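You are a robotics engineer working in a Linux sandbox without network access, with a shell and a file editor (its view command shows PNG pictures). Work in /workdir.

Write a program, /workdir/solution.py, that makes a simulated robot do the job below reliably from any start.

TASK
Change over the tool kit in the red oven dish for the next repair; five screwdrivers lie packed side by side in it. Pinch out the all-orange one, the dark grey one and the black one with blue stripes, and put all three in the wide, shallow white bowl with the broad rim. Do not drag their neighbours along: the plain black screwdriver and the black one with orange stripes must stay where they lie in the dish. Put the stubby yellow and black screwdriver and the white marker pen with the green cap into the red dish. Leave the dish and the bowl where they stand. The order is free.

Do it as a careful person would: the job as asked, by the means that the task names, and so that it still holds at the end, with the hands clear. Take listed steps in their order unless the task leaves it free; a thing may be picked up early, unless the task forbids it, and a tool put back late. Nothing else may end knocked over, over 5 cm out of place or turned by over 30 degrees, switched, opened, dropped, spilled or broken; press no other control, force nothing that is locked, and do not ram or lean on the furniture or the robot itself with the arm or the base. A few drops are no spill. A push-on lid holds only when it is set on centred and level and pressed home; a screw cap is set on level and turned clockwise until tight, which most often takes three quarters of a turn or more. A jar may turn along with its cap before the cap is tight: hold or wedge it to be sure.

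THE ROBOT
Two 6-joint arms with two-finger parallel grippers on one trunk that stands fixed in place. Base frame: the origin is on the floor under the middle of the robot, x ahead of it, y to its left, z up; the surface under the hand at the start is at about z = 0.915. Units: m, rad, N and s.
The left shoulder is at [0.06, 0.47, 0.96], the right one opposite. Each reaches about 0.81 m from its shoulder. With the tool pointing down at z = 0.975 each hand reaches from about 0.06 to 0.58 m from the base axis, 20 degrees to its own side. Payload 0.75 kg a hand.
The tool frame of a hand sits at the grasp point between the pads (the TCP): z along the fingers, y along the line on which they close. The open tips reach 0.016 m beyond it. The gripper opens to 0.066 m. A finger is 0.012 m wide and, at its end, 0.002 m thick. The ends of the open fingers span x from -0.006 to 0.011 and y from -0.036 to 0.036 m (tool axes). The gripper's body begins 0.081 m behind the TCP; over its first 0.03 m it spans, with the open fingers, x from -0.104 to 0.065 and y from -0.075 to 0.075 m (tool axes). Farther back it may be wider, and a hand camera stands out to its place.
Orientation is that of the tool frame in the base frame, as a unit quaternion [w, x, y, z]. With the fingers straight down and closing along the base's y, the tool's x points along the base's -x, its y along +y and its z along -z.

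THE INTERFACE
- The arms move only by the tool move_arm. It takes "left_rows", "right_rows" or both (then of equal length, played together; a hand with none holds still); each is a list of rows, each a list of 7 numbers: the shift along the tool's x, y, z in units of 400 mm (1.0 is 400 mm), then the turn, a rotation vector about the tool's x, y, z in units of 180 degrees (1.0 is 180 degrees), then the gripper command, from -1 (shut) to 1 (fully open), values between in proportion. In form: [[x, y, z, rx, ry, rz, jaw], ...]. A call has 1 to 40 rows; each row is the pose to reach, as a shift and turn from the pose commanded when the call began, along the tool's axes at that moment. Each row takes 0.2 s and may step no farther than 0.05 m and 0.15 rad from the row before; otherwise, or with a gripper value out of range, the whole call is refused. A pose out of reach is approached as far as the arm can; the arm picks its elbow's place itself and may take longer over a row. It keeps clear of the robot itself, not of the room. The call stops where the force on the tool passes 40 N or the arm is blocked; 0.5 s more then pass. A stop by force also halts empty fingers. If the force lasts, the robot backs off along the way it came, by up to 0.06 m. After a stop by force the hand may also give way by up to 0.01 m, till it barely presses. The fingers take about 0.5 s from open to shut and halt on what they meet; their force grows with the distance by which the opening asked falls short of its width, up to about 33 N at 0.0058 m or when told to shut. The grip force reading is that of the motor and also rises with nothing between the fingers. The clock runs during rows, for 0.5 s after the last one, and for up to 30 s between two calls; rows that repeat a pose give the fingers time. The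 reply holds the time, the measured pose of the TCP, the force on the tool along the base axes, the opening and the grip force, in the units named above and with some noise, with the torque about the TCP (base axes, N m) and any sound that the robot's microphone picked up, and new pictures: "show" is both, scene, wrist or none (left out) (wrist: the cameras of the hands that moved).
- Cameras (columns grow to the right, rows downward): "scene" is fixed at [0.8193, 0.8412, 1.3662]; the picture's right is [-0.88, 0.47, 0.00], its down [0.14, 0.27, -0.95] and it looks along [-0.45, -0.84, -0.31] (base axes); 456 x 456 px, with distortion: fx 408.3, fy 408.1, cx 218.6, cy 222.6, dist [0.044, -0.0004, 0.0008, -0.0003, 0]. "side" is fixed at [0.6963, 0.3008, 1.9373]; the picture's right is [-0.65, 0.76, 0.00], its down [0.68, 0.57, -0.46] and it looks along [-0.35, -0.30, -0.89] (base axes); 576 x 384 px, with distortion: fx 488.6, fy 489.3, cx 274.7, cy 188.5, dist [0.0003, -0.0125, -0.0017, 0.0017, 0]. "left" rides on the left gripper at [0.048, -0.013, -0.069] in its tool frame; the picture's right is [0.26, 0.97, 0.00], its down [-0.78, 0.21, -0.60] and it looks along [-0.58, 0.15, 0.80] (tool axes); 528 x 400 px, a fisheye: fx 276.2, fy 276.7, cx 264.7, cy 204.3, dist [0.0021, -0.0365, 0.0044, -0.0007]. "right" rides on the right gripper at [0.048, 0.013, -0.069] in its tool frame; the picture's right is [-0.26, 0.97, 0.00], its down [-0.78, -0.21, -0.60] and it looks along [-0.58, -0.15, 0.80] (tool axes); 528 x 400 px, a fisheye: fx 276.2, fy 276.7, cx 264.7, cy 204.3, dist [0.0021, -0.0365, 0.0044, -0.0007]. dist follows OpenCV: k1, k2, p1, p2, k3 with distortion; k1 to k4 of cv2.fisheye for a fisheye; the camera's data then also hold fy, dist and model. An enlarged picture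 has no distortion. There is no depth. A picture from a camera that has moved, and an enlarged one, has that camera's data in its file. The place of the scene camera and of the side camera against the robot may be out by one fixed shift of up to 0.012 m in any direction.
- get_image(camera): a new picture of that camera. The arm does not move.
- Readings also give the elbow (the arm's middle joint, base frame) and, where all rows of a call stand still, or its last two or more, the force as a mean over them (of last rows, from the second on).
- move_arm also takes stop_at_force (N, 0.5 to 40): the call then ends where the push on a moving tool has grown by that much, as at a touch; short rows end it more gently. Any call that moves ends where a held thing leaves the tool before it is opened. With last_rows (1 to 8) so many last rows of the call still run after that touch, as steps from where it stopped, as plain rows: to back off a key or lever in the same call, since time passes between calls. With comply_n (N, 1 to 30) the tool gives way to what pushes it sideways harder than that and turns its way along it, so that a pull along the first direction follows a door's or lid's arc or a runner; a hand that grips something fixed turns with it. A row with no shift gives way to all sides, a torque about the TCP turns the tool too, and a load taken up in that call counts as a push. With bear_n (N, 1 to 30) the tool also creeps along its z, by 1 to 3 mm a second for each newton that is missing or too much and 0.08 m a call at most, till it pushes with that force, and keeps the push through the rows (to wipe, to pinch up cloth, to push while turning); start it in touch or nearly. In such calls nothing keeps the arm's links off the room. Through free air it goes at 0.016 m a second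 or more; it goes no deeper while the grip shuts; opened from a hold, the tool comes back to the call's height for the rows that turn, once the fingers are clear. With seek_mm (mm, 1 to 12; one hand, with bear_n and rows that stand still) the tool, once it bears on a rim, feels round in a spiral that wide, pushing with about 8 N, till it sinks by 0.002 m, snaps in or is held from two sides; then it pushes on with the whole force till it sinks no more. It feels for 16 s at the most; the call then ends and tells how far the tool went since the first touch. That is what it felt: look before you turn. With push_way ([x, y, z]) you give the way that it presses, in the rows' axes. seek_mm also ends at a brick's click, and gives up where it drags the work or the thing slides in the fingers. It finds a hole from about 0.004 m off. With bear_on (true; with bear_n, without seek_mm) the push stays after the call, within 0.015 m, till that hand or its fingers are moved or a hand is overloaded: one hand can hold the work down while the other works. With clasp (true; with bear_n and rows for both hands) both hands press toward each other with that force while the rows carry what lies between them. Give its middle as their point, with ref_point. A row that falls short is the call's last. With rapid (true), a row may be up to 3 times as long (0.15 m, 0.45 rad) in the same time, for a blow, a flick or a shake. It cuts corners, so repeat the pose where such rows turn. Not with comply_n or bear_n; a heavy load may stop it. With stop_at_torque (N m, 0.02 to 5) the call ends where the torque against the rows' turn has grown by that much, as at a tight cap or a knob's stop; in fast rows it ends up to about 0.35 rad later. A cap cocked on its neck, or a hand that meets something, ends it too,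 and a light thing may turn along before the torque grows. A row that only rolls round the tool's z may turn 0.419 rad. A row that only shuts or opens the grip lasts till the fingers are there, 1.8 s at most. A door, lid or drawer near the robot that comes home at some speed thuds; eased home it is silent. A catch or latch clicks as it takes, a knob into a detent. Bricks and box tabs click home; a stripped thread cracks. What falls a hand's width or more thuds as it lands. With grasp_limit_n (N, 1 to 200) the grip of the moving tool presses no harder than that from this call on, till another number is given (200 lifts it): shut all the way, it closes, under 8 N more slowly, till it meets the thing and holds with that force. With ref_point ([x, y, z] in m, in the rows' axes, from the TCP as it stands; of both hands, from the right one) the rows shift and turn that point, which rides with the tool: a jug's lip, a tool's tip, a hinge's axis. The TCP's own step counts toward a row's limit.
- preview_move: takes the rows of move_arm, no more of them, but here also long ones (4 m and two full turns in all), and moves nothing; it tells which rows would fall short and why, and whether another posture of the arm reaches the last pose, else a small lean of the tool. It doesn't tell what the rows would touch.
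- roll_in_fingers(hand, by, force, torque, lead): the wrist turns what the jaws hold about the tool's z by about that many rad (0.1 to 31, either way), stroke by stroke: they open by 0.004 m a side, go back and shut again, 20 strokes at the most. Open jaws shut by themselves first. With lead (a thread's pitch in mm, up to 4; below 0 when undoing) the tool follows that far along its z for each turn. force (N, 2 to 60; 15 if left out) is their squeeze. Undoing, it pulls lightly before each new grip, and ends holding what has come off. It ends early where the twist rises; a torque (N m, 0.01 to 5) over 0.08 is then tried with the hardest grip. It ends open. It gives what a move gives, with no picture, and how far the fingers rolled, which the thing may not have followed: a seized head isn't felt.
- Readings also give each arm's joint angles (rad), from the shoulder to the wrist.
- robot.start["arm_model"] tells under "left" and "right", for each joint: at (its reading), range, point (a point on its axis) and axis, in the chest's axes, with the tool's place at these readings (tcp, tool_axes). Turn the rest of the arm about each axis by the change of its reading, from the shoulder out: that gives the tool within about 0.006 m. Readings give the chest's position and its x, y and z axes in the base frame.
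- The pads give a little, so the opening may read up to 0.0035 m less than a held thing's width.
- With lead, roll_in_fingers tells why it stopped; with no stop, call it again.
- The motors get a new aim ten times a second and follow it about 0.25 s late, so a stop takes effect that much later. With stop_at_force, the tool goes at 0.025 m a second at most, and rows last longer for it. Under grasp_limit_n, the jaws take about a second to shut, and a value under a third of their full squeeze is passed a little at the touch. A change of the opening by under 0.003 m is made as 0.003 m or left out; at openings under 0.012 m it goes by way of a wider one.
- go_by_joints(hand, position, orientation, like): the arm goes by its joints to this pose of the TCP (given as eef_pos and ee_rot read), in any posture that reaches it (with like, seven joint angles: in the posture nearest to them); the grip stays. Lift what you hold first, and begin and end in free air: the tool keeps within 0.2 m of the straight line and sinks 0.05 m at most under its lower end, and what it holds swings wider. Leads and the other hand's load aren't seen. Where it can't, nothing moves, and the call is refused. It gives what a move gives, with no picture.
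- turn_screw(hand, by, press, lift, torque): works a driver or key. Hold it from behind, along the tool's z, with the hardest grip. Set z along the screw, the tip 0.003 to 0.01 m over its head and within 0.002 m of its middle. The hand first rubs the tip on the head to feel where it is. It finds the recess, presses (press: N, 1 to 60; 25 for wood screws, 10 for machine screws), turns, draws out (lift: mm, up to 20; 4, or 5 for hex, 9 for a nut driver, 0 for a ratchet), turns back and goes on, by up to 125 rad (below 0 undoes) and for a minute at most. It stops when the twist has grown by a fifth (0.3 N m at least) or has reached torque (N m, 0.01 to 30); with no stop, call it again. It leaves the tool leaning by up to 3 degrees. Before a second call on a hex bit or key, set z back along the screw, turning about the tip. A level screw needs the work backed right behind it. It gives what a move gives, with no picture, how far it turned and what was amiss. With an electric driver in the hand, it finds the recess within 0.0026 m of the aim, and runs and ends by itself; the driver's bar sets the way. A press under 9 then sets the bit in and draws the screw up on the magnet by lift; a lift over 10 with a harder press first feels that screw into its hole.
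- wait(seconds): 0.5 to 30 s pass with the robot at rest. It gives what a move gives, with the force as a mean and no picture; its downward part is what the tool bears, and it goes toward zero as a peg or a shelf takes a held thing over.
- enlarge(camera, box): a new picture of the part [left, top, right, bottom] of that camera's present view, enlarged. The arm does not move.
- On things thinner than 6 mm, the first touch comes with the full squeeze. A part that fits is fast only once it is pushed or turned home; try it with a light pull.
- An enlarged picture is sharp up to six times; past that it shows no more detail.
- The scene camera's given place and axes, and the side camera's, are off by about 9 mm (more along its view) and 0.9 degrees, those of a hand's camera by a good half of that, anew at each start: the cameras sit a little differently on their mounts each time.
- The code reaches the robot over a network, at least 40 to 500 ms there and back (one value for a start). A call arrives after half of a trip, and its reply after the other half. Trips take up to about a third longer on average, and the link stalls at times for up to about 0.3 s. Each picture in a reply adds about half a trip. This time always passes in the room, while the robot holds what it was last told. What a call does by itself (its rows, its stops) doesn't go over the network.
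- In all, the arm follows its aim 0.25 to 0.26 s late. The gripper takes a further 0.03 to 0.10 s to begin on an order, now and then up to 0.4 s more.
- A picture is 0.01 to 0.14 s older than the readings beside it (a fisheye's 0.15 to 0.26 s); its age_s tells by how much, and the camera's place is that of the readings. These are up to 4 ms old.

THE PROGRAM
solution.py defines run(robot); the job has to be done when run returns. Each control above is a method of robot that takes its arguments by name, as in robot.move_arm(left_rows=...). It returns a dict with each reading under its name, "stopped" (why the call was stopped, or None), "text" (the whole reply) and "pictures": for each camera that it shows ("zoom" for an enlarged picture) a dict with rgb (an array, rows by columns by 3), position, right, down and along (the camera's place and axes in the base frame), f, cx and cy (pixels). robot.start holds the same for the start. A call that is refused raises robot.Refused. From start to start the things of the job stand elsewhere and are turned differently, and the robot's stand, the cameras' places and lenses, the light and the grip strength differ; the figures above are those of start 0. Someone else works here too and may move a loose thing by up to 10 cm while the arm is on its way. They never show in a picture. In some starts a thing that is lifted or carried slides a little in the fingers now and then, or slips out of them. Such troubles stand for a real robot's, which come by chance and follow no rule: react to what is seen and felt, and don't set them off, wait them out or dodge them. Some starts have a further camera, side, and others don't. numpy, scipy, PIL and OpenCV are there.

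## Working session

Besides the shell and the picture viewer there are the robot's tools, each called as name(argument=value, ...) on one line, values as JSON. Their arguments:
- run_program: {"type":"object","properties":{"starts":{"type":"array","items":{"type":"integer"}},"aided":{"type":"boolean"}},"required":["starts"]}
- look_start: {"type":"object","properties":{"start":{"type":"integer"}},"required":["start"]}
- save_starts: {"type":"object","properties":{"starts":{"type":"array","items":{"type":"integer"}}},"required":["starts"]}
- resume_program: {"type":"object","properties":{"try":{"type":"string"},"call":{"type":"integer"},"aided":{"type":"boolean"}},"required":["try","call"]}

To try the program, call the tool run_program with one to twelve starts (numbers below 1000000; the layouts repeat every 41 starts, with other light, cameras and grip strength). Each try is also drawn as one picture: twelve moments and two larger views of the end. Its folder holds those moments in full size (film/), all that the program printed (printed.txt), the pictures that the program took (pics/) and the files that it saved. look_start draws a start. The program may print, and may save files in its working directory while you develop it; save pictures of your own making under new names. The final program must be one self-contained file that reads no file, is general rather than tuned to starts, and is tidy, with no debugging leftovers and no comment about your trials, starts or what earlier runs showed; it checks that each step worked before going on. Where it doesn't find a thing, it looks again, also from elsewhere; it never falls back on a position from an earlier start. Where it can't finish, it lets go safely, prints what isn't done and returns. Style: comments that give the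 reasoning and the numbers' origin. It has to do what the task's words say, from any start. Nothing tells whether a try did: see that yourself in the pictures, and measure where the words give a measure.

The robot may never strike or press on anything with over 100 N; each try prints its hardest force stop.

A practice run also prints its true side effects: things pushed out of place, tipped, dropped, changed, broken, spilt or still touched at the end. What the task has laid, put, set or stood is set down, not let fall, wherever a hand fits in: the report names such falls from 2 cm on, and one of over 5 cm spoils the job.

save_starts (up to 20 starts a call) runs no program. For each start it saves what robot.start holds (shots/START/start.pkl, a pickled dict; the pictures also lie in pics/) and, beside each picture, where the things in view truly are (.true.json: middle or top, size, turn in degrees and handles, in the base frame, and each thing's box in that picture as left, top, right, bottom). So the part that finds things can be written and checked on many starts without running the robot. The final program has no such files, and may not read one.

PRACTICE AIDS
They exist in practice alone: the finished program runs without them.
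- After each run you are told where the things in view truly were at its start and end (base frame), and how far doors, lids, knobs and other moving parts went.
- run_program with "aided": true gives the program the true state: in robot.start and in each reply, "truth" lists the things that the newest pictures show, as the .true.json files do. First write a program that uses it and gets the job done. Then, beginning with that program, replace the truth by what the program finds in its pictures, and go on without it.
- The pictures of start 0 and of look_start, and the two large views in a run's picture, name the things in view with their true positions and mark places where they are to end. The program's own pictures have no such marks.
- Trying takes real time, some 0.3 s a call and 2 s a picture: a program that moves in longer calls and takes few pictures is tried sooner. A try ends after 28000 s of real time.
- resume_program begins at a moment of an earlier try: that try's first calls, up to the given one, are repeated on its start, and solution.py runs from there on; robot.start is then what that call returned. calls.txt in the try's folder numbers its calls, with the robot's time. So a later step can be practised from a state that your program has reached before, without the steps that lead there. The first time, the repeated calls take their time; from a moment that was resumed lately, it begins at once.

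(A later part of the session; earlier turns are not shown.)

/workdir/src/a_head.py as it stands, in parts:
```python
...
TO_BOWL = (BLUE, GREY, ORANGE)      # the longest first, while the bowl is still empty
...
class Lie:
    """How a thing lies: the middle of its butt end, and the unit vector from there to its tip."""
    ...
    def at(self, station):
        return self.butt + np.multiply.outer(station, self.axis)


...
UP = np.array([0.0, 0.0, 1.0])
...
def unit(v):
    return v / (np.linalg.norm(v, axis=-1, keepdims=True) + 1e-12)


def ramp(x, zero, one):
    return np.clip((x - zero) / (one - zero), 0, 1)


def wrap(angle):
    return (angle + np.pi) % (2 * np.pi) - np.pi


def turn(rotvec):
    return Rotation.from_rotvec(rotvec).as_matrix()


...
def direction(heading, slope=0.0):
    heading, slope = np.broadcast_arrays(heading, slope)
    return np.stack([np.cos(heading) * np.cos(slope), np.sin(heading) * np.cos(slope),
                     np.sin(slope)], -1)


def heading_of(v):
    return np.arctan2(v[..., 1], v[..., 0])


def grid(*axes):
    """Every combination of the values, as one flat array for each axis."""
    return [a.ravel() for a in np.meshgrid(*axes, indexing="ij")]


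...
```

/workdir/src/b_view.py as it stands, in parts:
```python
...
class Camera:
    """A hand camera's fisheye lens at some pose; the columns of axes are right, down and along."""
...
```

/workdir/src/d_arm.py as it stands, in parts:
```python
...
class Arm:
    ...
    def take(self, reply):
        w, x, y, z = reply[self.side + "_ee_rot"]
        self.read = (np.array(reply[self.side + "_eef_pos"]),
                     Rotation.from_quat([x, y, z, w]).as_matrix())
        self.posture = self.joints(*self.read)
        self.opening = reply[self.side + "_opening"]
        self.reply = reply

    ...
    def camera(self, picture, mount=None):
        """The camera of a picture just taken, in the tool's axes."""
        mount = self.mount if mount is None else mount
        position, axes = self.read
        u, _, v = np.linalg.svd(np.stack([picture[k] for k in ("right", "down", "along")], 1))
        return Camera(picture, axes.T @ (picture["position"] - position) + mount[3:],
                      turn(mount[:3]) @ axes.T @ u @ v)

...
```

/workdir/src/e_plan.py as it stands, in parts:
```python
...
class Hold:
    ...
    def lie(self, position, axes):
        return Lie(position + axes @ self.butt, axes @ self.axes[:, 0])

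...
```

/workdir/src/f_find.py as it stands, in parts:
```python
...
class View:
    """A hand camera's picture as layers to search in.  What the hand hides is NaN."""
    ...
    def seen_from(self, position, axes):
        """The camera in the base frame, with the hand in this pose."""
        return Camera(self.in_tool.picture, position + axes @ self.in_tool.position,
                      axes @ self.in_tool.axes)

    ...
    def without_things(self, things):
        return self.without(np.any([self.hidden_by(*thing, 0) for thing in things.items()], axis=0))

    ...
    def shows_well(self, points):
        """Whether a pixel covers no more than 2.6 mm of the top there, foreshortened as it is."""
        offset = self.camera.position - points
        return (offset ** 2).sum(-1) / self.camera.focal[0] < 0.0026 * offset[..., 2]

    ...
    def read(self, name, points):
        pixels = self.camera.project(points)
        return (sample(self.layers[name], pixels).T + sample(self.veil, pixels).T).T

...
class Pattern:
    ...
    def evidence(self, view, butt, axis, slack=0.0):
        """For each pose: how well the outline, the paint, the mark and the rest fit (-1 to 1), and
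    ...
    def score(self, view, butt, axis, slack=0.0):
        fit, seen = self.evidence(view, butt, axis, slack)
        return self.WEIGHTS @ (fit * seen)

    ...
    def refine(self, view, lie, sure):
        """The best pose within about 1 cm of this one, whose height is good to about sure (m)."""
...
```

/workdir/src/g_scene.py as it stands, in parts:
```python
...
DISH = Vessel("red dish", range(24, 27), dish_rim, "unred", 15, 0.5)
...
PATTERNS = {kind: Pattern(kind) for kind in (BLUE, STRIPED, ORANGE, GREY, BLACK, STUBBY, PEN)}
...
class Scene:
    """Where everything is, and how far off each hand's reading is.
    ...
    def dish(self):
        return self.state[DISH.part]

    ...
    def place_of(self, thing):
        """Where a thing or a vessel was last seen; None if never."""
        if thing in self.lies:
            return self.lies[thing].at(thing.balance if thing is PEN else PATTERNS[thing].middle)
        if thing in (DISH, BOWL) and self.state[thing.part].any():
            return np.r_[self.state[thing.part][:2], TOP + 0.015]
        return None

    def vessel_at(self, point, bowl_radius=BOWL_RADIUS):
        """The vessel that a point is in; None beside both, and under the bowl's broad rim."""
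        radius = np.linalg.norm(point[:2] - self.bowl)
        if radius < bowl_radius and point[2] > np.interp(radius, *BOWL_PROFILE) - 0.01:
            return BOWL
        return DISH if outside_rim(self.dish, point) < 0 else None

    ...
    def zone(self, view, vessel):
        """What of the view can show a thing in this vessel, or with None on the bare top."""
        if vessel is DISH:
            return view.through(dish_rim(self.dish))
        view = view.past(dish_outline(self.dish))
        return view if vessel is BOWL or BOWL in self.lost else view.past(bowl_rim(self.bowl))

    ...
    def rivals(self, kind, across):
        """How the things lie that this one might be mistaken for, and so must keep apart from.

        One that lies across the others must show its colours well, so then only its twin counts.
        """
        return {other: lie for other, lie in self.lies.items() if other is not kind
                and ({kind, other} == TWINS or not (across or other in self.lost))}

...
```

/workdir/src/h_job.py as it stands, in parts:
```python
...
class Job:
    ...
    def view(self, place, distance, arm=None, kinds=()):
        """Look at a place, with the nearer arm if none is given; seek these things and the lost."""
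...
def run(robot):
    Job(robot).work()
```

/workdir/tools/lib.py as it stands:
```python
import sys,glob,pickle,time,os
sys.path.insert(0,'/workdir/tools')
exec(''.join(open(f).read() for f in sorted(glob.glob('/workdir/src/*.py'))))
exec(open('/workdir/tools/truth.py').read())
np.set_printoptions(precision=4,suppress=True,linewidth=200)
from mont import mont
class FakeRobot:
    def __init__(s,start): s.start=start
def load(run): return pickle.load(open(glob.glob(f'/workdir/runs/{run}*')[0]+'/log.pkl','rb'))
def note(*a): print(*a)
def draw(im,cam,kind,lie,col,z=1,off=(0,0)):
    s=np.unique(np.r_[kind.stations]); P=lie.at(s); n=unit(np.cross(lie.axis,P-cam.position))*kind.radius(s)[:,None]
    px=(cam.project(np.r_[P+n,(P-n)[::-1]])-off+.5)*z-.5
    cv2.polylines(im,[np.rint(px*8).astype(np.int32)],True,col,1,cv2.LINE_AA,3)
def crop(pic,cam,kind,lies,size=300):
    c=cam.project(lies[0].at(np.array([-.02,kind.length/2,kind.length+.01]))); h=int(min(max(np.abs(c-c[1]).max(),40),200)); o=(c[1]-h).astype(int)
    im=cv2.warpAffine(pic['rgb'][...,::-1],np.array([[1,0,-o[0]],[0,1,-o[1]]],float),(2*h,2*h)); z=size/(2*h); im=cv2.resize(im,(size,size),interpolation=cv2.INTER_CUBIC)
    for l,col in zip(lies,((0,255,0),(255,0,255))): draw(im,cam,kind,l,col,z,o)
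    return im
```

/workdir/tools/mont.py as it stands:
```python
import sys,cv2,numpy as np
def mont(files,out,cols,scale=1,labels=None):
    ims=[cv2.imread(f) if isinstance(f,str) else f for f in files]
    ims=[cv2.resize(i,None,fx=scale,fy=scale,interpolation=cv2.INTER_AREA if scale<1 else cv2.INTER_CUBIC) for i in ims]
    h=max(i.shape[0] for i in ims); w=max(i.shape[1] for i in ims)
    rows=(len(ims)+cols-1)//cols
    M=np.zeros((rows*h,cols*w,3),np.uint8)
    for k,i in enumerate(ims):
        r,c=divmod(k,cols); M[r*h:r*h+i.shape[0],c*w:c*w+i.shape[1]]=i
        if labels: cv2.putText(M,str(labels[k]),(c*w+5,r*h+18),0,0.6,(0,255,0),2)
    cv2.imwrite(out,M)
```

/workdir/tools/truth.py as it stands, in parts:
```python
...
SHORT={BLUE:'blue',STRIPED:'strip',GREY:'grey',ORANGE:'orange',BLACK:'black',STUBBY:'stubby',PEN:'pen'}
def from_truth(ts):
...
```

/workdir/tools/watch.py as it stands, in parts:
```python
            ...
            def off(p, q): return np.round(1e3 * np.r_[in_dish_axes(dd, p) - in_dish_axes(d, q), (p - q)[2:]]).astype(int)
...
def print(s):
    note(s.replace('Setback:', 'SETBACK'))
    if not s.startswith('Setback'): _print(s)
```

```bash
cd /workdir; cat tools/watch.py; cat tools/truth.py; head -40 tools/bench.py; head -40 tools/bench_mk.py; cat tools/trk.py | head -40
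```

```text
_T = {}
def _report(S, arm, tag):
    ts = arm.reply.get('truth')
    s = f'{tag} {arm.side[0]} z={arm.read[0][2]:.3f} err={np.round(np.r_[rotvec(arm.pose[1] @ arm.read[1].T), arm.pose[0] - arm.read[0]] * 1e3).astype(int)} lost={[SHORT.get(k, k.name[:5]) for k in S.lost]}'
    s += ' rims %.2f %.2f' % (S.seen.get(DISH, 0), S.seen.get(BOWL, 0))
    if S.across: s += ' across %s' % [SHORT[k] for k in S.across]
    seen = {k: v for k, v in S.seen.items() if k in SHORT}
    if ts:
        _T.update({t['name']: t for t in ts}); d, b, _ = from_truth(_T.values()); Lt = from_truth(ts)[2]
        if d is not None and S.place_of(DISH) is not None:
            dd = S.dish.copy(); dd[2] = d[2] + wrap(2 * (dd[2] - d[2])) / 2
            def off(p, q): return np.round(1e3 * np.r_[in_dish_axes(dd, p) - in_dish_axes(d, q), (p - q)[2:]]).astype(int)
            if b is not None and S.place_of(BOWL) is not None: s += ' bowl%s' % off(S.bowl, b)
            for k, sc in seen.items():
                if k in Lt: s += ' %s %.2f%s' % (SHORT[k], sc, off(S.lies[k].at(k.length / 2), Lt[k].at(k.length / 2)))
                else: s += ' %s %.2f?' % (SHORT[k], sc)
            if arm.load in Lt: s += ' HELD%s' % off(arm.hold.lie(*arm.pose).at(arm.load.length / 2), Lt[arm.load].at(arm.load.length / 2)) + ' slope %.0f tilt %s' % (np.degrees(np.arcsin(arm.hold.lie(*arm.pose).axis[2])), [t.get('tilt') for t in ts if TRUE.get(t['name']) is arm.load][0])
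    else: s += ' ' + ' '.join('%s %.2f' % (SHORT[k], sc) for k, sc in seen.items())
    note(s)
def _after(owner, name, f):
    g = owner[name] if isinstance(owner, dict) else getattr(owner, name)
    def w(*a, **k):
        r = g(*a, **k); f(r, *a); return r
    if isinstance(owner, dict): owner[name] = w
    else: setattr(owner, name, w)
def _studied(v, S, arm, picture): S._arm = arm; _report(S, arm, 'look')
_after(Scene, 'study', _studied)
_after(Scene, 'seek', lambda r, S, view, kinds: kinds and _report(S, S._arm, 'seek'))
def _q(arm, m): return arm.posture_for(m.position, m.axes)[2:].round(2)
_after(globals(), 'best_transfer', lambda r, arms, src, kind, *a: r[0] and note('== plan', SHORT[kind], r[0].side, r[1].cost, r[1].hold.axes[:, 0].round(2), r[1].hold.butt.round(3), r[1].axes[:, 2].round(2), _q(*r)))
_after(Job, 'aim_again', lambda r, J, arm, kind, g: note('again', kind in J.scene.seen, r.cost, ((r.position - g.position) * 1e3).round(1)))
_after(Job, 'plan_release', lambda r, J, arm, *a: note('release', r.cost, r.position, r.axes[:, 2].round(2), _q(arm, r)))
_after(Pattern, 'in_fingers', lambda r, P, view, pose, h: note('inhand', 0, np.degrees(rotvec(r.axes @ h.axes.T)[1]), ((r.butt - h.butt) * 1e3).round(1)))
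_setjaw, _letgo = Arm.set_jaw, Job.let_go
def _wjaw(arm, opening, squeeze=200):
    if squeeze < 200:
        _setjaw(arm, opening, squeeze); note('loosened', arm.opening, arm.reply[arm.side + '_grip_force']); return
    if opening == 0: note('at grasp', ((arm.pose[0] - arm.errand.position) * 1e3).round(1), 'F', arm.reply[arm.side + '_force'][2])
    _setjaw(arm, opening)
    if opening == 0: note('shut', arm.opening, arm.errand.hold.width, arm.reply[arm.side + '_grip_force'])
def _wletgo(J, arm, opening):
    if arm.errand: note('at release', ((arm.pose[0] - arm.errand.position) * 1e3).round(1), 'F', arm.reply[arm.side + '_force'][2])
    _letgo(J, arm, opening)
Arm.set_jaw, Job.let_go = _wjaw, _wletgo
_print = print
def print(s):
    note(s.replace('Setback:', 'SETBACK'))
    if not s.startswith('Setback'): _print(s)
TRUE={'black and blue cross-head screwdriver':BLUE,'black and orange flat screwdriver':STRIPED,'grey cross-head screwdriver':GREY,'orange flat screwdriver':ORANGE,'plain black flat screwdriver':BLACK,'stubby screwdriver':STUBBY,'marker pen':PEN}
SHORT={BLUE:'blue',STRIPED:'strip',GREY:'grey',ORANGE:'orange',BLACK:'black',STUBBY:'stubby',PEN:'pen'}
def from_truth(ts):
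    dish=bowl=None; L={}
    for t in ts:
        if t['name']=='oven dish': dish=np.r_[t['centre'][:2],np.radians(t['yaw'])]
        if t['name']=='pasta bowl': bowl=np.array(t['centre'][:2])
        if t['name'] in TRUE:
            k=TRUE[t['name']]; a=direction(np.radians(t['yaw'])); L[k]=Lie(np.array(t['centre'])-a*k.length/2,a)
    return dish,bowl,L
# measure() from disturbed starts; error across the thing at its first grip, against the truth
exec(open('/workdir/tools/lib.py').read())
if os.environ.get('PATCH'): exec(open(os.environ['PATCH']).read())
from multiprocessing import Pool
cv2.setNumThreads(1)
INV={v:k for k,v in SHORT.items()}
B=pickle.load(open('/tmp/B.pkl','rb'))
def setup(b):
    v=View(Camera(b['pic'],*b['in_tool']),b['opening']); v.camera=v.seen_from(*b['pose'])
    S=Scene.__new__(Scene); S.state=b['state']; S.lost=set(); S.taken=[]; S.lies={INV[n]:Lie(*l) for n,l in b['T'].items()}
    return v,S
def one(j):
    b=B[j]; v,S=setup(b); out=[]; rng=np.random.default_rng(j)
    for k in (BLUE,GREY,ORANGE,STUBBY,PEN):
        if k not in S.lies: continue
        t=S.lies[k]; P=PATTERNS[k]; ves=S.vessel_at(t.at(P.middle))
        if not v.shows_well(t.at(P.middle)) or ves is BOWL or (ves is DISH)!=(k in TO_BOWL): continue
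        al=S.zone(v,ves).without_things(S.rivals(k,False)); side=np.cross(UP,t.axis)
        if P.evidence(al,t.butt[None],t.axis[None])[1][:2].min()<.5: continue
        for sg in (-1,1):
            ax=direction(heading_of(t.axis)+rng.normal()*.03); st=Lie(t.at(P.middle)+sg*.005*side+rng.normal()*.003*t.axis-P.middle*ax,ax)
            m=P.measure(al,S.support(k,ves),st); g=k.grips[0][0]; e=m.at(g)-t.at(g)
            out.append((b['run'],b['i'],SHORT[k],sg,e@side*1e3,e@t.axis*1e3,e[2]*1e3,P.judge(al,al,m,False),np.linalg.norm(v.camera.position-t.at(g)),np.degrees(wrap(heading_of(m.axis)-heading_of(t.axis))),j))
    return out
if __name__=='__main__':
    with Pool(2) as p: R=sum(p.map(one,range(len(B)),8),[])
    pickle.dump(R,open('/tmp/RB.pkl','wb'))
    for n in ('blue','grey','orange','stubby','pen'):
        for lab,f in (('near',lambda r:r[8]<.22),('far',lambda r:r[8]>=.22)):
            a=np.array([r[4:10] for r in R if r[2]==n and f(r)]); ok=a[:,3]>0
            print('%-6s %-4s'%(n,lab),len(a),'lost',(~ok).sum(),'across',np.percentile(np.abs(a[ok,0]),[50,90,99,100]).round(1),'>5:',(np.abs(a[ok,0])>5).sum(),'along',np.percentile(a[ok,1],[1,50,99]).round(1),'z',np.percentile(a[ok,2],[1,50,99]).round(1),'head',np.percentile(np.abs(a[ok,5]),[90,100]).round(1),'score',np.percentile(a[ok,3],[5,50]).round(2))
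    print([(r[0][2:].replace('start',''),r[1],r[2],round(r[4])) for r in R if abs(r[4])>5.5 and r[7]>0 and r[2] in('blue','grey','orange')])
# cache of views with true poses (in the filter's frame) for the tracking benchmark -> /tmp/B.pkl
exec(open('/workdir/tools/lib.py').read())
from multiprocessing import Pool
cv2.setNumThreads(1)
INV={v:k for k,v in SHORT.items()}
Scene.seek=lambda *a:None
def one(d):
    L=pickle.load(open(d+'/log.pkl','rb')); S=Scene(FakeRobot(L[0][2])); out=[]
    for s in pickle.load(open(d+'/snap.pkl','rb')):
        if s['i']==0: continue
        A=S.arms[s['side']=='right']; r=L[s['i']][2]; A.take(r); A.load=INV.get(s['load']); A.hold=s['load'] and Hold(*s['hold'])
        v=S.study(A,r['pictures'][A.side])
        if A.load: continue
        dt,b,Lt=from_truth(s['truth'].values()); dd=S.dish.copy(); dd[2]=dt[2]+wrap(2*(dd[2]-dt[2]))/2; R=turn((dd[2]-dt[2])*UP)
        now={TRUE[n] for n in s['now'] if n in TRUE}
        T={SHORT[k]:(np.r_[dd[:2],0]+R@(t.butt-np.r_[dt[:2],0]),R@t.axis) for k,t in Lt.items() if k in now and t.butt[2]<.94}
        pic={k:x for k,x in v.in_tool.picture.items()}
        out.append(dict(run=d[5:],i=s['i'],pic=pic,in_tool=(v.in_tool.position,v.in_tool.axes),opening=A.opening,pose=A.pose,state=S.state.copy(),T=T))
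    return out
if __name__=='__main__':
    with Pool(2) as p: R=sum(p.map(one,[os.path.dirname(f) for pre in sys.argv[1:] for f in sorted(glob.glob(f'runs/{pre}*/snap.pkl'))],1),[])
    pickle.dump(R,open('/tmp/B.pkl','wb')); print(len(R))
# trk.py RUN call name : the tracked pose (green) against the true one (magenta)
exec(open('/workdir/tools/ev6.py').read().split("if __name__")[0])
run,calls,name=sys.argv[1],[int(x) for x in sys.argv[2].split(',')],sys.argv[3]
L=load(run); K=INV[name]; cur=[0]; st=Scene.study; ims=[]
class Done(Exception): pass
def study(S,A,p):
    i=[j for j,l in enumerate(L) if l[2].get('time_s')==A.reply['time_s']][0]
    if i>max(calls): raise Done
    before=S.lies.get(K); v=st(S,A,p)
    if i in calls and K in S.lies and A.side==(sys.argv[4] if len(sys.argv)>4 else 'right'):
        dt,b,Lt=from_truth(A.reply['truth']); dd=S.dish.copy(); t=Lt[K]
        if dt is not None:
            dd[2]=dt[2]+wrap(2*(dd[2]-dt[2]))/2; R=turn((dd[2]-dt[2])*UP); t=Lie(np.r_[dd[:2],0]+R@(t.butt-np.r_[dt[:2],0]),R@t.axis)
        P=PATTERNS[K]; al=S.zone(v,S.vessel_at(S.place_of(K))).without_things(S.rivals(K,False))
        for n,l in (('before',before),('now',S.lies[K]),('true',t),('true refined',P.refine(al,t,.003))):
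            if l: f,s=P.evidence(al,l.butt[None],l.axis[None]); print(i,n,l.butt.round(3),'h %.1f s %.1f'%(np.degrees(heading_of(l.axis)),np.degrees(np.arcsin(l.axis[2]))),f[:,0].round(2),s[:,0].round(2),P.score(al,l.butt[None],l.axis[None]).round(3))
        im=cv2.resize(p['rgb'][...,::-1],None,fx=1.4,fy=1.4); im[cv2.resize(np.isnan(al.veil).astype(np.uint8),None,fx=1.4,fy=1.4)>0]//=2
        draw(im,v.camera,K,S.lies[K],(0,255,0),1.4); draw(im,v.camera,K,t,(255,0,255),1.4); ims.append(im)
    return v
Scene.study=study
try: one(glob.glob('runs/'+run+'*')[0])
except Done: pass
mont(ims,'view/a.png',2,1,[str(c) for c in calls])
```

```bash
cd /workdir; cat > tools/trk2.py <<'EOF'
# trk2.py RUN calls name : replays a dev run; tracked pose (green) against the true one (magenta)
exec(open('/workdir/tools/lib.py').read())
INV={v:k for k,v in SHORT.items()}
run_,calls,name=sys.argv[1],[int(x) for x in sys.argv[2].split(',')],sys.argv[3]
L=load(run_); K=INV[name]; st=Scene.study; ims=[]; T={}
class Done(BaseException): pass
class Replay:
    class Refused(Exception): pass
    def __init__(s): s.start=L[0][2]; s.i=0
    def move_arm(s,**k):
        s.i+=1
        if s.i>max(calls): raise Done
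        return L[s.i][2]
R_=Replay()
def study(S,A,p):
    i=R_.i; before=S.lies.get(K); v=st(S,A,p); T.update({t['name']:t for t in A.reply.get('truth',[])})
    if i in calls and K in S.lies:
        dt,b,Lt=from_truth(T.values()); dd=S.dish.copy(); t=Lt[K]
        dd[2]=dt[2]+wrap(2*(dd[2]-dt[2]))/2; R=turn((dd[2]-dt[2])*UP); t=Lie(np.r_[dd[:2],0]+R@(t.butt-np.r_[dt[:2],0]),R@t.axis)
        P=PATTERNS[K]; al=S.zone(v,S.vessel_at(S.place_of(K))).without_things(S.rivals(K,False))
        for n,l in (('before',before),('now',S.lies[K]),('true',t),('true refined',P.refine(al,t,.003))):
            if l: f,s=P.evidence(al,l.butt[None],l.axis[None]); print(i,n,l.butt.round(3),'h %.1f s %.1f'%(np.degrees(heading_of(l.axis)),np.degrees(np.arcsin(l.axis[2]))),f[:,0].round(2),s[:,0].round(2),P.score(al,l.butt[None],l.axis[None]).round(3))
        im=cv2.resize(p['rgb'][...,::-1],None,fx=2,fy=2,interpolation=cv2.INTER_CUBIC); im[cv2.resize(np.isnan(al.veil).astype(np.uint8),None,fx=2,fy=2)>0]//=2
        draw(im,v.camera,K,S.lies[K],(0,255,0),2); draw(im,v.camera,K,t,(255,0,255),2); ims.append(im[:560,250:850])
        pickle.dump((al,t,S.lies[K],before),open(f'/tmp/trk_{i}.pkl','wb')) if False else None
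    return v
Scene.study=study
try: run(R_)
except Done: pass
mont(ims,'view/a.png',2,1,[str(c) for c in calls])
EOF
python tools/trk2.py 035_start2033 5,8,19,22 blue
```

```text
5 before [0.444 0.074 0.935] h -90.0 s 0.6 [0.08 0.94 1.   1.  ] [1.  1.  1.  0.5] [0.418]
5 now [0.447 0.067 0.935] h -87.6 s 0.0 [0.31 0.93 1.   0.88] [1.  1.  1.  0.5] [0.516]
5 true [0.443 0.073 0.937] h -89.5 s 0.0 [0.08 0.99 1.   0.96] [1.  1.  1.  0.5] [0.425]
5 true refined [0.449 0.072 0.936] h -88.3 s 0.6 [0.3  0.95 1.   1.  ] [1.   1.   1.   0.62] [0.559]
8 before [0.447 0.067 0.935] h -87.6 s 0.0 [ 0.21  1.   -0.01  0.7 ] [0.54 0.22 0.09 0.62] [0.197]
8 now [0.447 0.067 0.935] h -87.7 s 0.0 [ 0.2   1.   -1.    0.68] [0.5  0.22 0.09 0.62] [0.181]
8 true [0.443 0.073 0.937] h -89.5 s 0.0 [0.07 1.   0.   0.88] [0.27 0.04 0.   0.75] [0.161]
8 true refined [0.454 0.066 0.937] h -92.3 s -0.6 [0.54 0.8  0.76 0.94] [0.62 0.37 0.27 0.62] [0.372]
Setback: the fingers missed the black screwdriver with blue stripes.
19 before [0.457 0.075 0.934] h -99.8 s 0.6 [0.52 0.97 1.   0.79] [1.   1.   1.   0.62] [0.645]
19 now [0.457 0.072 0.937] h -98.8 s -1.4 [0.45 0.96 1.   1.  ] [1.   1.   1.   0.62] [0.634]
19 true [0.456 0.075 0.935] h -99.5 s 0.0 [0.53 1.   1.   0.66] [1.   1.   1.   0.62] [0.638]
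19 true refined [0.456 0.076 0.933] h -99.5 s 0.6 [0.55 1.   1.   1.  ] [1.   1.   1.   0.62] [0.692]
22 before [0.457 0.072 0.937] h -98.8 s -1.4 [0.05 1.   1.   0.83] [0.5  0.67 0.64 0.75] [0.335]
22 now [0.464 0.068 0.942] h -99.4 s -4.0 [0.03 0.82 1.   1.  ] [0.46 0.89 0.91 0.75] [0.391]
22 true [0.456 0.075 0.935] h -99.6 s 0.0 [0.21 1.   1.   0.89] [0.5  0.67 0.61 0.75] [0.382]
22 true refined [0.465 0.077 0.935] h -101.9 s 0.0 [0.19 0.82 1.   1.  ] [0.35 0.81 0.82 0.75] [0.396]
```

View /workdir/view/a.png

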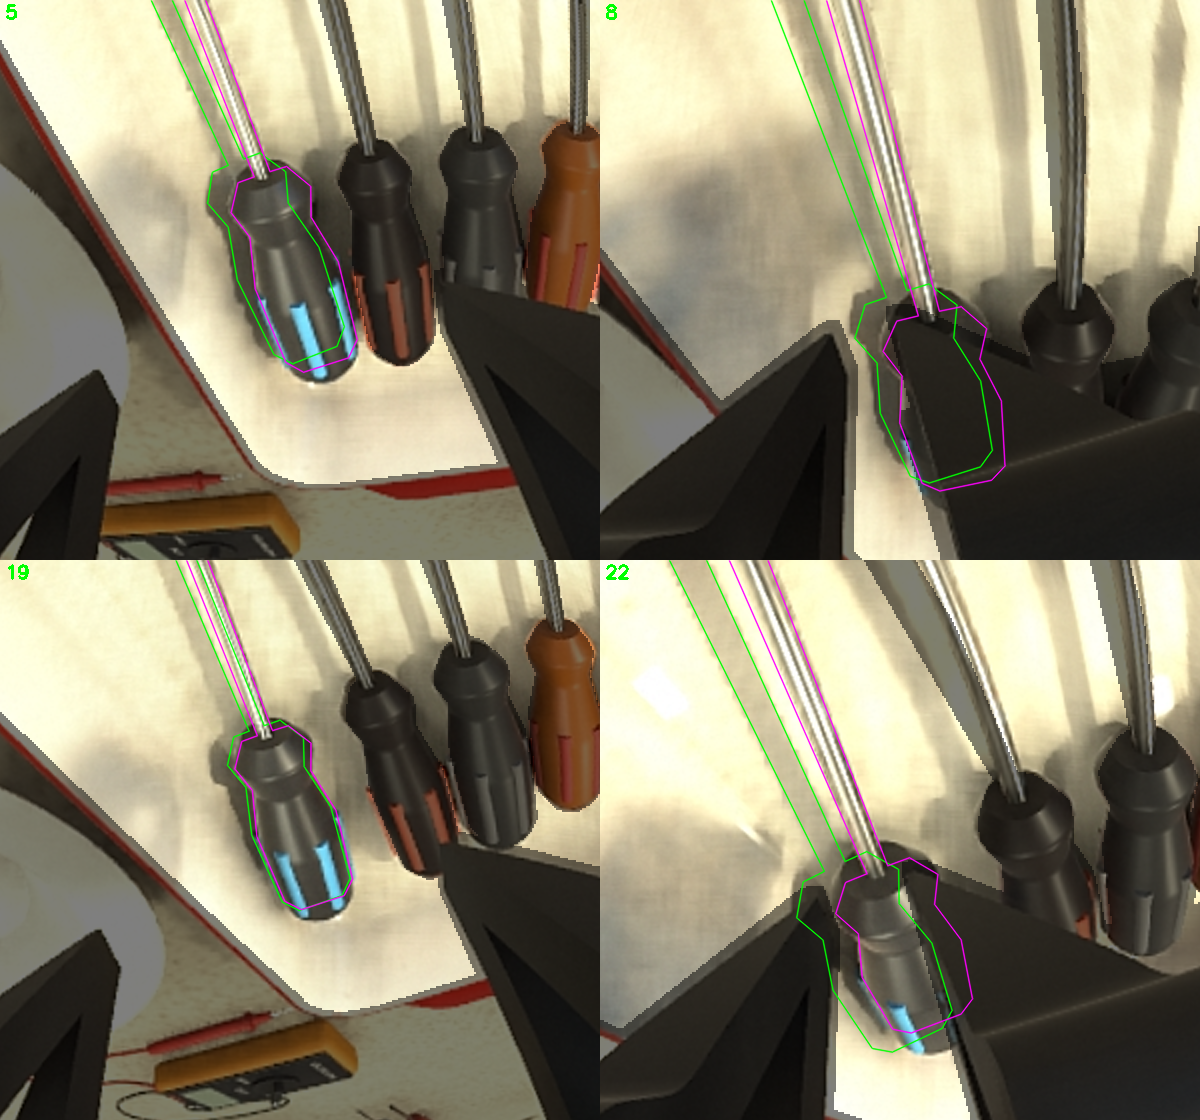

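```bash
cd /workdir; ls -la /tmp/B.pkl; ls runs/*/log.pkl | cut -d/ -f2 | cut -d_ -f1 | uniq -c | tr '\n' ' '; nproc; free -g | head -2; df -h /tmp /workdir | tail -2
```

```text
-rw-r--r-- 1 agent agent 547673234 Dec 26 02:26 /tmp/B.pkl
      1 004       4 005       2 006       1 007       1 008       8 009       1 010      10 011      12 012       2 013       2 014       6 015       6 016       8 017      12 019       8 020      12 021       6 022       6 023      10 024       3 025       8 027       2 029       5 032       8 035 2
               total        used        free      shared  buff/cache   available
Mem:               3           0           3           0           0           3
/dev/vda        252G  7.8G   74G  10% /
/dev/vda        252G  7.8G   74G  10% /
```

```bash
cd /workdir; rm -f /tmp/B.pkl; mkdir -p /tmp/B; cat > tools/bench_mk2.py <<'EOF'
# per-run cache of empty-handed views with true poses (in the filter's frame) -> /tmp/B/RUN.pkl
exec(open('/workdir/tools/lib.py').read())
from multiprocessing import Pool
cv2.setNumThreads(1)
Scene.seek=lambda *a:None
def one(d):
    f='/tmp/B/'+d[5:]+'.pkl'
    if os.path.exists(f): return 0
    L=pickle.load(open(d+'/log.pkl','rb'))
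    if 'truth' not in L[0][2]: return 0
    S=Scene(FakeRobot(L[0][2])); out=[]; T={t['name']:t for t in L[0][2]['truth']}
    for i,(name,kw,r) in enumerate(L):
        if i==0 or not r.get('pictures'): continue
        T.update({t['name']:t for t in r.get('truth',[])})
        for A in S.arms:
            if A.side not in r['pictures'] or A.side+'_rows' not in kw: continue
            if kw[A.side+'_rows'][-1][6]<-.99: continue
            A.take(r); v=S.study(A,r['pictures'][A.side])
            dt,b,_=from_truth(T.values()); Lt=from_truth(r.get('truth',[]))[2]
            if dt is None or S.place_of(DISH) is None: continue
            dd=S.dish.copy(); dd[2]=dt[2]+wrap(2*(dd[2]-dt[2]))/2; R=turn((dd[2]-dt[2])*UP)
            TT={SHORT[k]:(np.r_[dd[:2],0]+R@(t.butt-np.r_[dt[:2],0]),R@t.axis) for k,t in Lt.items() if t.butt[2]<.94}
            out.append(dict(run=d[5:],i=i,pic=dict(v.in_tool.picture),in_tool=(v.in_tool.position,v.in_tool.axes),opening=A.opening,pose=A.pose,state=S.state.copy(),T=TT))
    pickle.dump(out,open(f,'wb')); return len(out)
if __name__=='__main__':
    last={}
    for f in sorted(glob.glob('runs/*/log.pkl')):
        d=os.path.dirname(f)
        if d[5:8]>='011': last[d.split('start')[1]]=d
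    with Pool(2) as p: R=p.map(one,sorted(last.values()),1)
    print(len(R),sum(R))
EOF
time python tools/bench_mk2.py
```

```text
93 1899
real	2m25.881s
user	4m42.438s
sys	0m4.741s
```

```bash
cd /workdir; cat > tools/strips.py <<'EOF'
exec(open('/workdir/tools/lib.py').read())
from multiprocessing import Pool
cv2.setNumThreads(1)
INV={v:k for k,v in SHORT.items()}
def setup(b):
    v=View(Camera(b['pic'],*b['in_tool']),b['opening']); v.camera=v.seen_from(*b['pose'])
    S=Scene.__new__(Scene); S.state=b['state']; S.lost=set(); S.taken=[]; S.lies={INV[n]:Lie(*l) for n,l in b['T'].items()}
    return v,S
OFF=np.arange(-64,65)*.00025
def one(f):
    out=[]
    for b in pickle.load(open(f,'rb')):
        v,S=setup(b)
        for k in TO_BOWL:
            if k not in S.lies: continue
            t=S.lies[k]
            if S.vessel_at(t.at(.05)) is not DISH or not v.shows_well(t.at(.05)): continue
            al=S.zone(v,DISH)
            c=t.at(np.linspace(k.stations[5]+.012,k.length-.004,8)); ac=unit(np.cross(t.axis,c-v.camera.position))
            s=al.read('log',c[:,None]+OFF[None,:,None]*ac[:,None])
            if np.isfinite(s[:,20:-20]).all((1,2)).sum()<3: continue
            out.append(dict(run=b['run'],i=b['i'],k=SHORT[k],d=np.linalg.norm(c[0]-v.camera.position),s=s.astype(np.float32),op=b['opening']))
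    return out
if __name__=='__main__':
    with Pool(2) as p: R=sum(p.map(one,sorted(glob.glob('/tmp/B/*.pkl')),1),[])
    pickle.dump(R,open('/tmp/strips.pkl','wb')); print(len(R),np.percentile([r['d'] for r in R],[0,10,25,50,75,90,100]))
    rng=np.random.default_rng(0); ims=[]
    for lo,hi in ((0,.14),(.14,.2),(.2,.27),(.27,1)):
        Q=[r for r in R if lo<=r['d']<hi]; print(len(Q))
        for j in rng.choice(len(Q),36,replace=False):
            ims.append(cv2.resize(np.clip(np.nan_to_num(np.exp(Q[j]['s'])-15),0,255).astype(np.uint8)[...,::-1],(129,48),interpolation=cv2.INTER_NEAREST))
    im=np.vstack([np.hstack([np.pad(x,((1,1),(1,1),(0,0))) for x in ims[a:a+9]]) for a in range(0,len(ims),9)]); cv2.imwrite('view/a.png',im)
EOF
time python tools/strips.py
```

```text
1370 [0.093  0.1202 0.1644 0.2001 0.2912 0.3498 0.5015]
269
413
197
491
real	0m19.523s
user	0m36.333s
sys	0m1.421s
```

View /workdir/view/a.png

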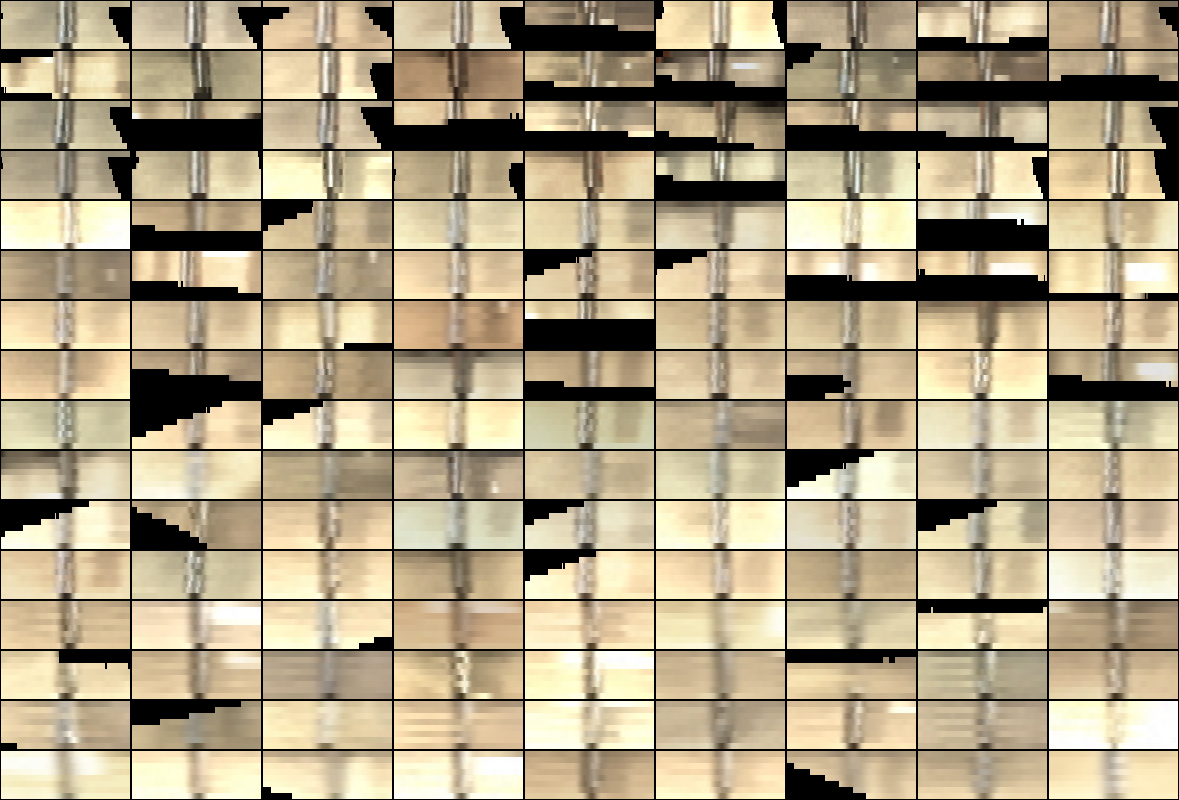

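```bash
cd /workdir; cat > /tmp/f1.py <<'EOF'
import pickle,numpy as np,warnings; warnings.simplefilter('ignore')
R=pickle.load(open('/tmp/strips.pkl','rb')); ramp=lambda x,a,b:np.clip((x-a)/(b-a),0,1)
C=np.arange(20,109); off=(C-64)*.25
def at(s,mm): return s[:,C+int(round(mm*4))]
def apart(s):
    l,r=at(s,-4.7),at(s,4.7)
    return np.mean([np.minimum(np.abs(at(s,m)-l).max(-1),np.abs(at(s,m)-r).max(-1)) for m in (-1.6,0,1.6)],0)
def rough(s,ms=(-3,-2,-1,0,1,2,3)):
    a=np.array([at(s,m) for m in ms]); return np.abs(np.diff(a,2,axis=0)).max(-1).mean(0)
def steps(s,ms=(-3,-2,-1,0,1,2,3)):
    a=np.array([at(s,m) for m in ms]); return np.abs(np.diff(a,1,axis=0)).max(-1).mean(0)
F={'old':lambda s:ramp(apart(s),.02,.17),'apart':apart,'rough':rough,'steps':steps,
   'rough5':lambda s:rough(s,(-4.7,-1.6,0,1.6,4.7)),'rough3':lambda s:rough(s,(-1.6,0,1.6)),'steps3':lambda s:steps(s,(-1.6,0,1.6)),
   'rough1.3':lambda s:rough(s,(-2.6,-1.3,0,1.3,2.6)),'steps1.3':lambda s:steps(s,(-2.6,-1.3,0,1.3,2.6))}
for lo,hi in ((0,.14),(.14,.2),(.2,.27),(.27,1)):
    Q=[r for r in R if lo<=r['d']<hi]; print(lo,len(Q))
    for n,f in F.items():
        M=np.array([np.nan_to_num(np.nanmean(f(r['s']),0)) for r in Q])
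        t=M[:,np.abs(off)<=2.5].max(1); o=M[:,np.abs(off)>=6.5].max(1); e=off[M.argmax(1)]
        print('  %-9s wrong %3d  true'%(n,(np.abs(e)>4.5).sum()),np.percentile(t,[1,10,50,90]).round(3),'other',np.percentile(o,[50,90,99]).round(3),'ratio',np.percentile(o/t,[50,90,99]).round(2),'err',np.percentile(np.abs(e),[50,90]).round(1))
EOF
python /tmp/f1.py
```

```text
0 269
  old       wrong   8  true [0.896 0.985 1.    1.   ] other [0.71  0.969 1.   ] ratio [0.72 0.97 1.  ] err [0.8 2.1]
  apart     wrong   1  true [0.218 0.261 0.345 0.462] other [0.138 0.211 0.284] ratio [0.4  0.64 0.8 ] err [0.5 1.5]
  rough     wrong   0  true [0.296 0.453 0.697 0.905] other [0.055 0.105 0.205] ratio [0.08 0.16 0.32] err [0.5 1.5]
  steps     wrong   0  true [0.175 0.254 0.366 0.453] other [0.051 0.089 0.125] ratio [0.14 0.26 0.42] err [0.5 1.2]
  rough5    wrong   0  true [0.418 0.603 0.801 1.059] other [0.201 0.288 0.362] ratio [0.25 0.37 0.46] err [0.8 2.2]
  rough3    wrong   0  true [0.491 0.675 0.931 1.241] other [0.095 0.183 0.336] ratio [0.11 0.21 0.36] err [1.  2.2]
  steps3    wrong   0  true [0.272 0.366 0.496 0.633] other [0.085 0.13  0.195] ratio [0.17 0.29 0.39] err [0.8 2. ]
  rough1.3  wrong   0  true [0.367 0.551 0.8   1.059] other [0.07  0.129 0.206] ratio [0.09 0.18 0.32] err [0.8 2. ]
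  steps1.3  wrong   0  true [0.207 0.307 0.412 0.526] other [0.061 0.101 0.153] ratio [0.14 0.27 0.41] err [0.8 1.5]
0.14 413
  old       wrong  22  true [0.725 0.85  0.994 1.   ] other [0.652 0.948 1.   ] ratio [0.68 0.97 1.09] err [0.8 2.8]
  apart     wrong  17  true [0.147 0.191 0.278 0.399] other [0.118 0.194 0.28 ] ratio [0.42 0.79 1.21] err [0.5 1.2]
  rough     wrong   0  true [0.113 0.171 0.317 0.552] other [0.041 0.079 0.136] ratio [0.12 0.29 0.44] err [0.5 1.5]
  steps     wrong   0  true [0.101 0.139 0.204 0.318] other [0.04  0.076 0.116] ratio [0.19 0.39 0.55] err [0.2 1.2]
  rough5    wrong   0  true [0.26  0.356 0.522 0.797] other [0.159 0.241 0.31 ] ratio [0.3  0.45 0.59] err [1.  2.2]
  rough3    wrong   0  true [0.273 0.394 0.589 0.931] other [0.077 0.163 0.234] ratio [0.12 0.27 0.39] err [1. 2.]
  steps3    wrong   0  true [0.169 0.231 0.322 0.481] other [0.07  0.122 0.18 ] ratio [0.21 0.38 0.59] err [1.2 2.2]
  rough1.3  wrong   0  true [0.172 0.256 0.426 0.717] other [0.053 0.108 0.174] ratio [0.12 0.27 0.4 ] err [1. 2.]
  steps1.3  wrong   0  true [0.132 0.176 0.26  0.388] other [0.051 0.084 0.13 ] ratio [0.19 0.37 0.53] err [0.5 1.2]
0.2 197
  old       wrong   6  true [0.598 0.741 0.965 1.   ] other [0.452 0.794 0.92 ] ratio [0.51 0.83 1.06] err [0.5 1.5]
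  apart     wrong   4  true [0.115 0.168 0.248 0.366] other [0.087 0.153 0.19 ] ratio [0.34 0.65 0.97] err [0.2 1. ]
  rough     wrong   0  true [0.082 0.128 0.226 0.437] other [0.026 0.044 0.089] ratio [0.11 0.24 0.41] err [0.5 1. ]
  steps     wrong   0  true [0.069 0.108 0.166 0.252] other [0.027 0.043 0.072] ratio [0.17 0.31 0.5 ] err [0.2 0.9]
  rough5    wrong   0  true [0.181 0.279 0.436 0.637] other [0.114 0.166 0.228] ratio [0.28 0.41 0.61] err [1.2 2. ]
  rough3    wrong   0  true [0.202 0.308 0.457 0.675] other [0.045 0.099 0.162] ratio [0.1  0.23 0.33] err [1.  1.8]
  steps3    wrong   0  true [0.12  0.176 0.27  0.377] other [0.046 0.088 0.111] ratio [0.18 0.34 0.52] err [1. 2.]
  rough1.3  wrong   0  true [0.128 0.194 0.32  0.557] other [0.032 0.064 0.1  ] ratio [0.1  0.22 0.38] err [0.5 1.8]
  steps1.3  wrong   0  true [0.09  0.141 0.211 0.317] other [0.032 0.057 0.079] ratio [0.16 0.3  0.5 ] err [0.5 1. ]
0.27 491
  old       wrong  18  true [0.428 0.572 0.82  0.996] other [0.182 0.501 0.884] ratio [0.23 0.73 1.1 ] err [0.8 1.8]
  apart     wrong  12  true [0.096 0.125 0.181 0.269] other [0.046 0.101 0.169] ratio [0.26 0.63 1.04] err [0.5 1.5]
  rough     wrong   0  true [0.031 0.05  0.122 0.227] other [0.019 0.032 0.051] ratio [0.16 0.34 0.53] err [0.5 1.2]
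  steps     wrong   0  true [0.042 0.06  0.111 0.179] other [0.023 0.036 0.059] ratio [0.21 0.39 0.62] err [0.5 1.2]
  rough5    wrong   0  true [0.1   0.141 0.274 0.458] other [0.085 0.117 0.216] ratio [0.33 0.53 0.69] err [0.8 1.8]
  rough3    wrong   0  true [0.086 0.141 0.298 0.526] other [0.027 0.055 0.115] ratio [0.09 0.24 0.46] err [0.5 1.5]
  steps3    wrong   1  true [0.065 0.097 0.183 0.298] other [0.024 0.058 0.099] ratio [0.14 0.34 0.67] err [0.8 2.2]
  rough1.3  wrong   0  true [0.051 0.082 0.194 0.345] other [0.023 0.039 0.075] ratio [0.13 0.3  0.48] err [0.5 1.2]
  steps1.3  wrong   1  true [0.051 0.075 0.144 0.237] other [0.024 0.043 0.071] ratio [0.17 0.36 0.63] err [0.5 1.5]
```

```bash
cd /workdir; cat tools/sub.py; cat > /tmp/shaft.py <<'EOF'
def on_shaft(self, view, lie, dbg=False):
    collar, aside = self.kind.stations[5], unit(np.cross(UP, lie.axis))
    shift, swing = grid(0.0005 * np.arange(-24, 25), 0.015 * np.arange(-8, 9))
    axis = unit(lie.axis + np.outer(swing, aside))
    butt = lie.at(collar) + np.outer(shift, aside) - collar * axis
    station = np.linspace(collar + 0.008, self.kind.length - 0.004, 12)[:, None]
    centre = butt[:, None] + station * axis[:, None]
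    across = view.read("log", centre[:, :, None] + np.outer(0.001 * np.arange(-3, 4), aside))
    streaks = np.abs(np.diff(across, 2, axis=2)).max(3).mean(2)
    streaks *= np.linalg.norm(centre - view.camera.position, axis=2)
    score = np.sqrt(np.nan_to_num(streaks)).mean(1) * (1 - 1000 * shift ** 2 - 10 * swing ** 2)
    best = score.argmax()
    return Lie(butt[best], axis[best]), streaks[best]
EOF
cat > tools/bench_shaft.py <<'EOF'
exec(open('/workdir/tools/strips.py').read().split('OFF=')[0])
exec(open('/tmp/shaft.py').read())
def one(f):
    out=[]; rng=np.random.default_rng(1)
    for b in pickle.load(open(f,'rb')):
        v,S=setup(b)
        for k in TO_BOWL:
            if k not in S.lies: continue
            t=S.lies[k]; g=k.grips[0][0]; d=np.linalg.norm(v.camera.position-t.at(g))
            if S.vessel_at(t.at(.05)) is not DISH or d>.25: continue
            al=S.zone(v,DISH).without_things(S.rivals(k,False)); side=np.cross(UP,t.axis)
            tcp=np.linalg.norm((b['pose'][0]+b['pose'][1][:,2]*(t.at(g)[2]-b['pose'][0][2])/b['pose'][1][2,2]-t.at(g))[:2])
            for sg in (-1,0,1):
                ax=direction(heading_of(t.axis)+rng.normal()*.035); st=Lie(t.at(g)+sg*.008*side+rng.normal()*.003*t.axis-g*ax,ax)
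                m,s=on_shaft(PATTERNS[k],al,st); e=m.at(g)-t.at(g)
                out.append(dict(run=b['run'],i=b['i'],k=SHORT[k],sg=sg,e=e@side*1e3,h=np.degrees(wrap(heading_of(m.axis)-heading_of(t.axis))),s=s,d=d,tcp=tcp,op=b['opening']))
    return out
if __name__=='__main__':
    with Pool(2) as p: R=sum(p.map(one,sorted(glob.glob('/tmp/B/*.pkl')),1),[])
    pickle.dump(R,open('/tmp/RS.pkl','wb')); print(len(R))
EOF
time python tools/bench_shaft.py; cat > /tmp/f2.py <<'EOF'
import pickle,numpy as np
R=pickle.load(open('/tmp/RS.pkl','rb'))
for thr in (.015,.02,.025,.03):
  for n in (3,4,5):
    A=[r for r in R if (r['s']>thr).sum()>=n]; e=np.array([abs(r['e']) for r in A]); h=np.array([abs(r['h']) for r in A])
    aimed=[r for r in R if r['tcp']<.016 and r['op']<.04]
    print(thr,n,len(A),'of',len(R),'last looks',sum((r['s']>thr).sum()>=n for r in aimed),'of',len(aimed),'err',np.percentile(e,[50,90,99,100]).round(1),'>4:',(e>4).sum(),'head',np.percentile(h,[50,90,99,100]).round(1))
print([(r['run'],r['i'],r['k'],r['sg'],round(r['e'],1),round(r['d'],2),int((r['s']>.02).sum())) for r in R if (r['s']>.02).sum()>=4 and abs(r['e'])>4][:40])
EOF
python /tmp/f2.py
```

```text
def sub(p, pairs):
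    s=open(p).read()
    for a,b in pairs:
        if isinstance(a,tuple): a=s[s.index(a[0]):s.index(a[1],s.index(a[0]))]
        assert s.count(a)==1,(p,a,s.count(a))
        s=s.replace(a,b)
    open(p,'w').write(s)
4356
0.015 3 3012 of 4356 last looks 709 of 720 err [ 0.7  2.   4.2 13. ] >4: 37 head [0.5 2.1 5.1 9.7]
0.015 4 2920 of 4356 last looks 708 of 720 err [ 0.7  2.   4.1 13. ] >4: 32 head [0.5 2.1 5.1 9.7]
0.015 5 2775 of 4356 last looks 705 of 720 err [0.7 1.8 3.8 7.3] >4: 25 head [0.5 2.  5.1 9.7]
0.02 3 2988 of 4356 last looks 708 of 720 err [ 0.7  2.   4.1 13. ] >4: 33 head [0.5 2.1 5.1 9.7]
0.02 4 2875 of 4356 last looks 704 of 720 err [ 0.7  1.8  3.8 13. ] >4: 26 head [0.5 2.  5.1 9.7]
0.02 5 2720 of 4356 last looks 704 of 720 err [0.7 1.8 3.7 6.5] >4: 19 head [0.5 1.9 4.6 8.5]
0.025 3 2892 of 4356 last looks 704 of 720 err [ 0.7  1.8  4.  13. ] >4: 28 head [0.5 2.  5.1 9.7]
0.025 4 2779 of 4356 last looks 703 of 720 err [ 0.7  1.8  3.8 13. ] >4: 23 head [0.5 1.8 5.  9.7]
0.025 5 2607 of 4356 last looks 702 of 720 err [0.7 1.8 3.5 6.5] >4: 16 head [0.4 1.8 4.6 8.5]
0.03 3 2780 of 4356 last looks 703 of 720 err [ 0.7  1.8  3.8 13. ] >4: 26 head [0.5 1.8 5.1 9.7]
0.03 4 2627 of 4356 last looks 702 of 720 err [0.7 1.8 3.7 6.5] >4: 17 head [0.4 1.8 5.  9.7]
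0.03 5 2462 of 4356 last looks 701 of 720 err [0.7 1.8 3.5 6.5] >4: 15 head [0.4 1.8 5.  8.5]
[('011_start118', 12, 'orange', -1, np.float64(-6.5), np.float64(0.13), 7), ('011_start119', 36, 'grey', 1, np.float64(4.3), np.float64(0.19), 11), ('016_start108', 7, 'blue', -1, np.float64(4.2), np.float64(0.13), 5), ('016_start108', 7, 'blue', 0, np.float64(7.3), np.float64(0.13), 4), ('016_start108', 7, 'blue', 1, np.float64(7.3), np.float64(0.13), 4), ('017_start49', 10, 'grey', 1, np.float64(4.6), np.float64(0.2), 8), ('017_start56', 7, 'orange', -1, np.float64(-4.1), np.float64(0.16), 10), ('019_start212', 7, 'orange', -1, np.float64(-4.3), np.float64(0.16), 11), ('019_start226', 9, 'orange', -1, np.float64(-4.3), np.float64(0.16), 8), ('020_start223', 21, 'grey', 0, np.float64(4.3), np.float64(0.19), 4), ('020_start223', 21, 'grey', 1, np.float64(4.5), np.float64(0.19), 4), ('020_start234', 6, 'grey', 1, np.float64(4.5), np.float64(0.2), 5), ('020_start234', 9, 'orange', -1, np.float64(-4.0), np.float64(0.15), 10), ('021_start238', 4, 'blue', 0, np.float64(12.0), np.float64(0.25), 4), ('021_start238', 4, 'blue', 1, np.float64(13.0), np.float64(0.25), 4), ('022_start225', 8, 'orange', -1, np.float64(-4.5), np.float64(0.15), 11), ('022_start231', 20, 'grey', 0, np.float64(4.5), np.float64(0.18), 5), ('022_start231', 23, 'blue', 0, np.float64(5.8), np.float64(0.12), 5), ('022_start231', 23, 'blue', 1, np.float64(6.0), np.float64(0.12), 7), ('022_start231', 43, 'orange', 0, np.float64(4.5), np.float64(0.19), 10), ('022_start231', 43, 'orange', 1, np.float64(4.5), np.float64(0.19), 8), ('022_start233', 11, 'blue', 1, np.float64(5.6), np.float64(0.13), 7), ('024_start305', 13, 'grey', 1, np.float64(4.1), np.float64(0.2), 9), ('025_start319', 9, 'grey', -1, np.float64(-4.3), np.float64(0.14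), 5), ('025_start319', 9, 'orange', -1, np.float64(-4.2), np.float64(0.16), 4), ('027_start367', 9, 'orange', -1, np.float64(-4.7), np.float64(0.16), 8)]
real	0m48.624s
user	1m32.207s
sys	0m1.689s
```

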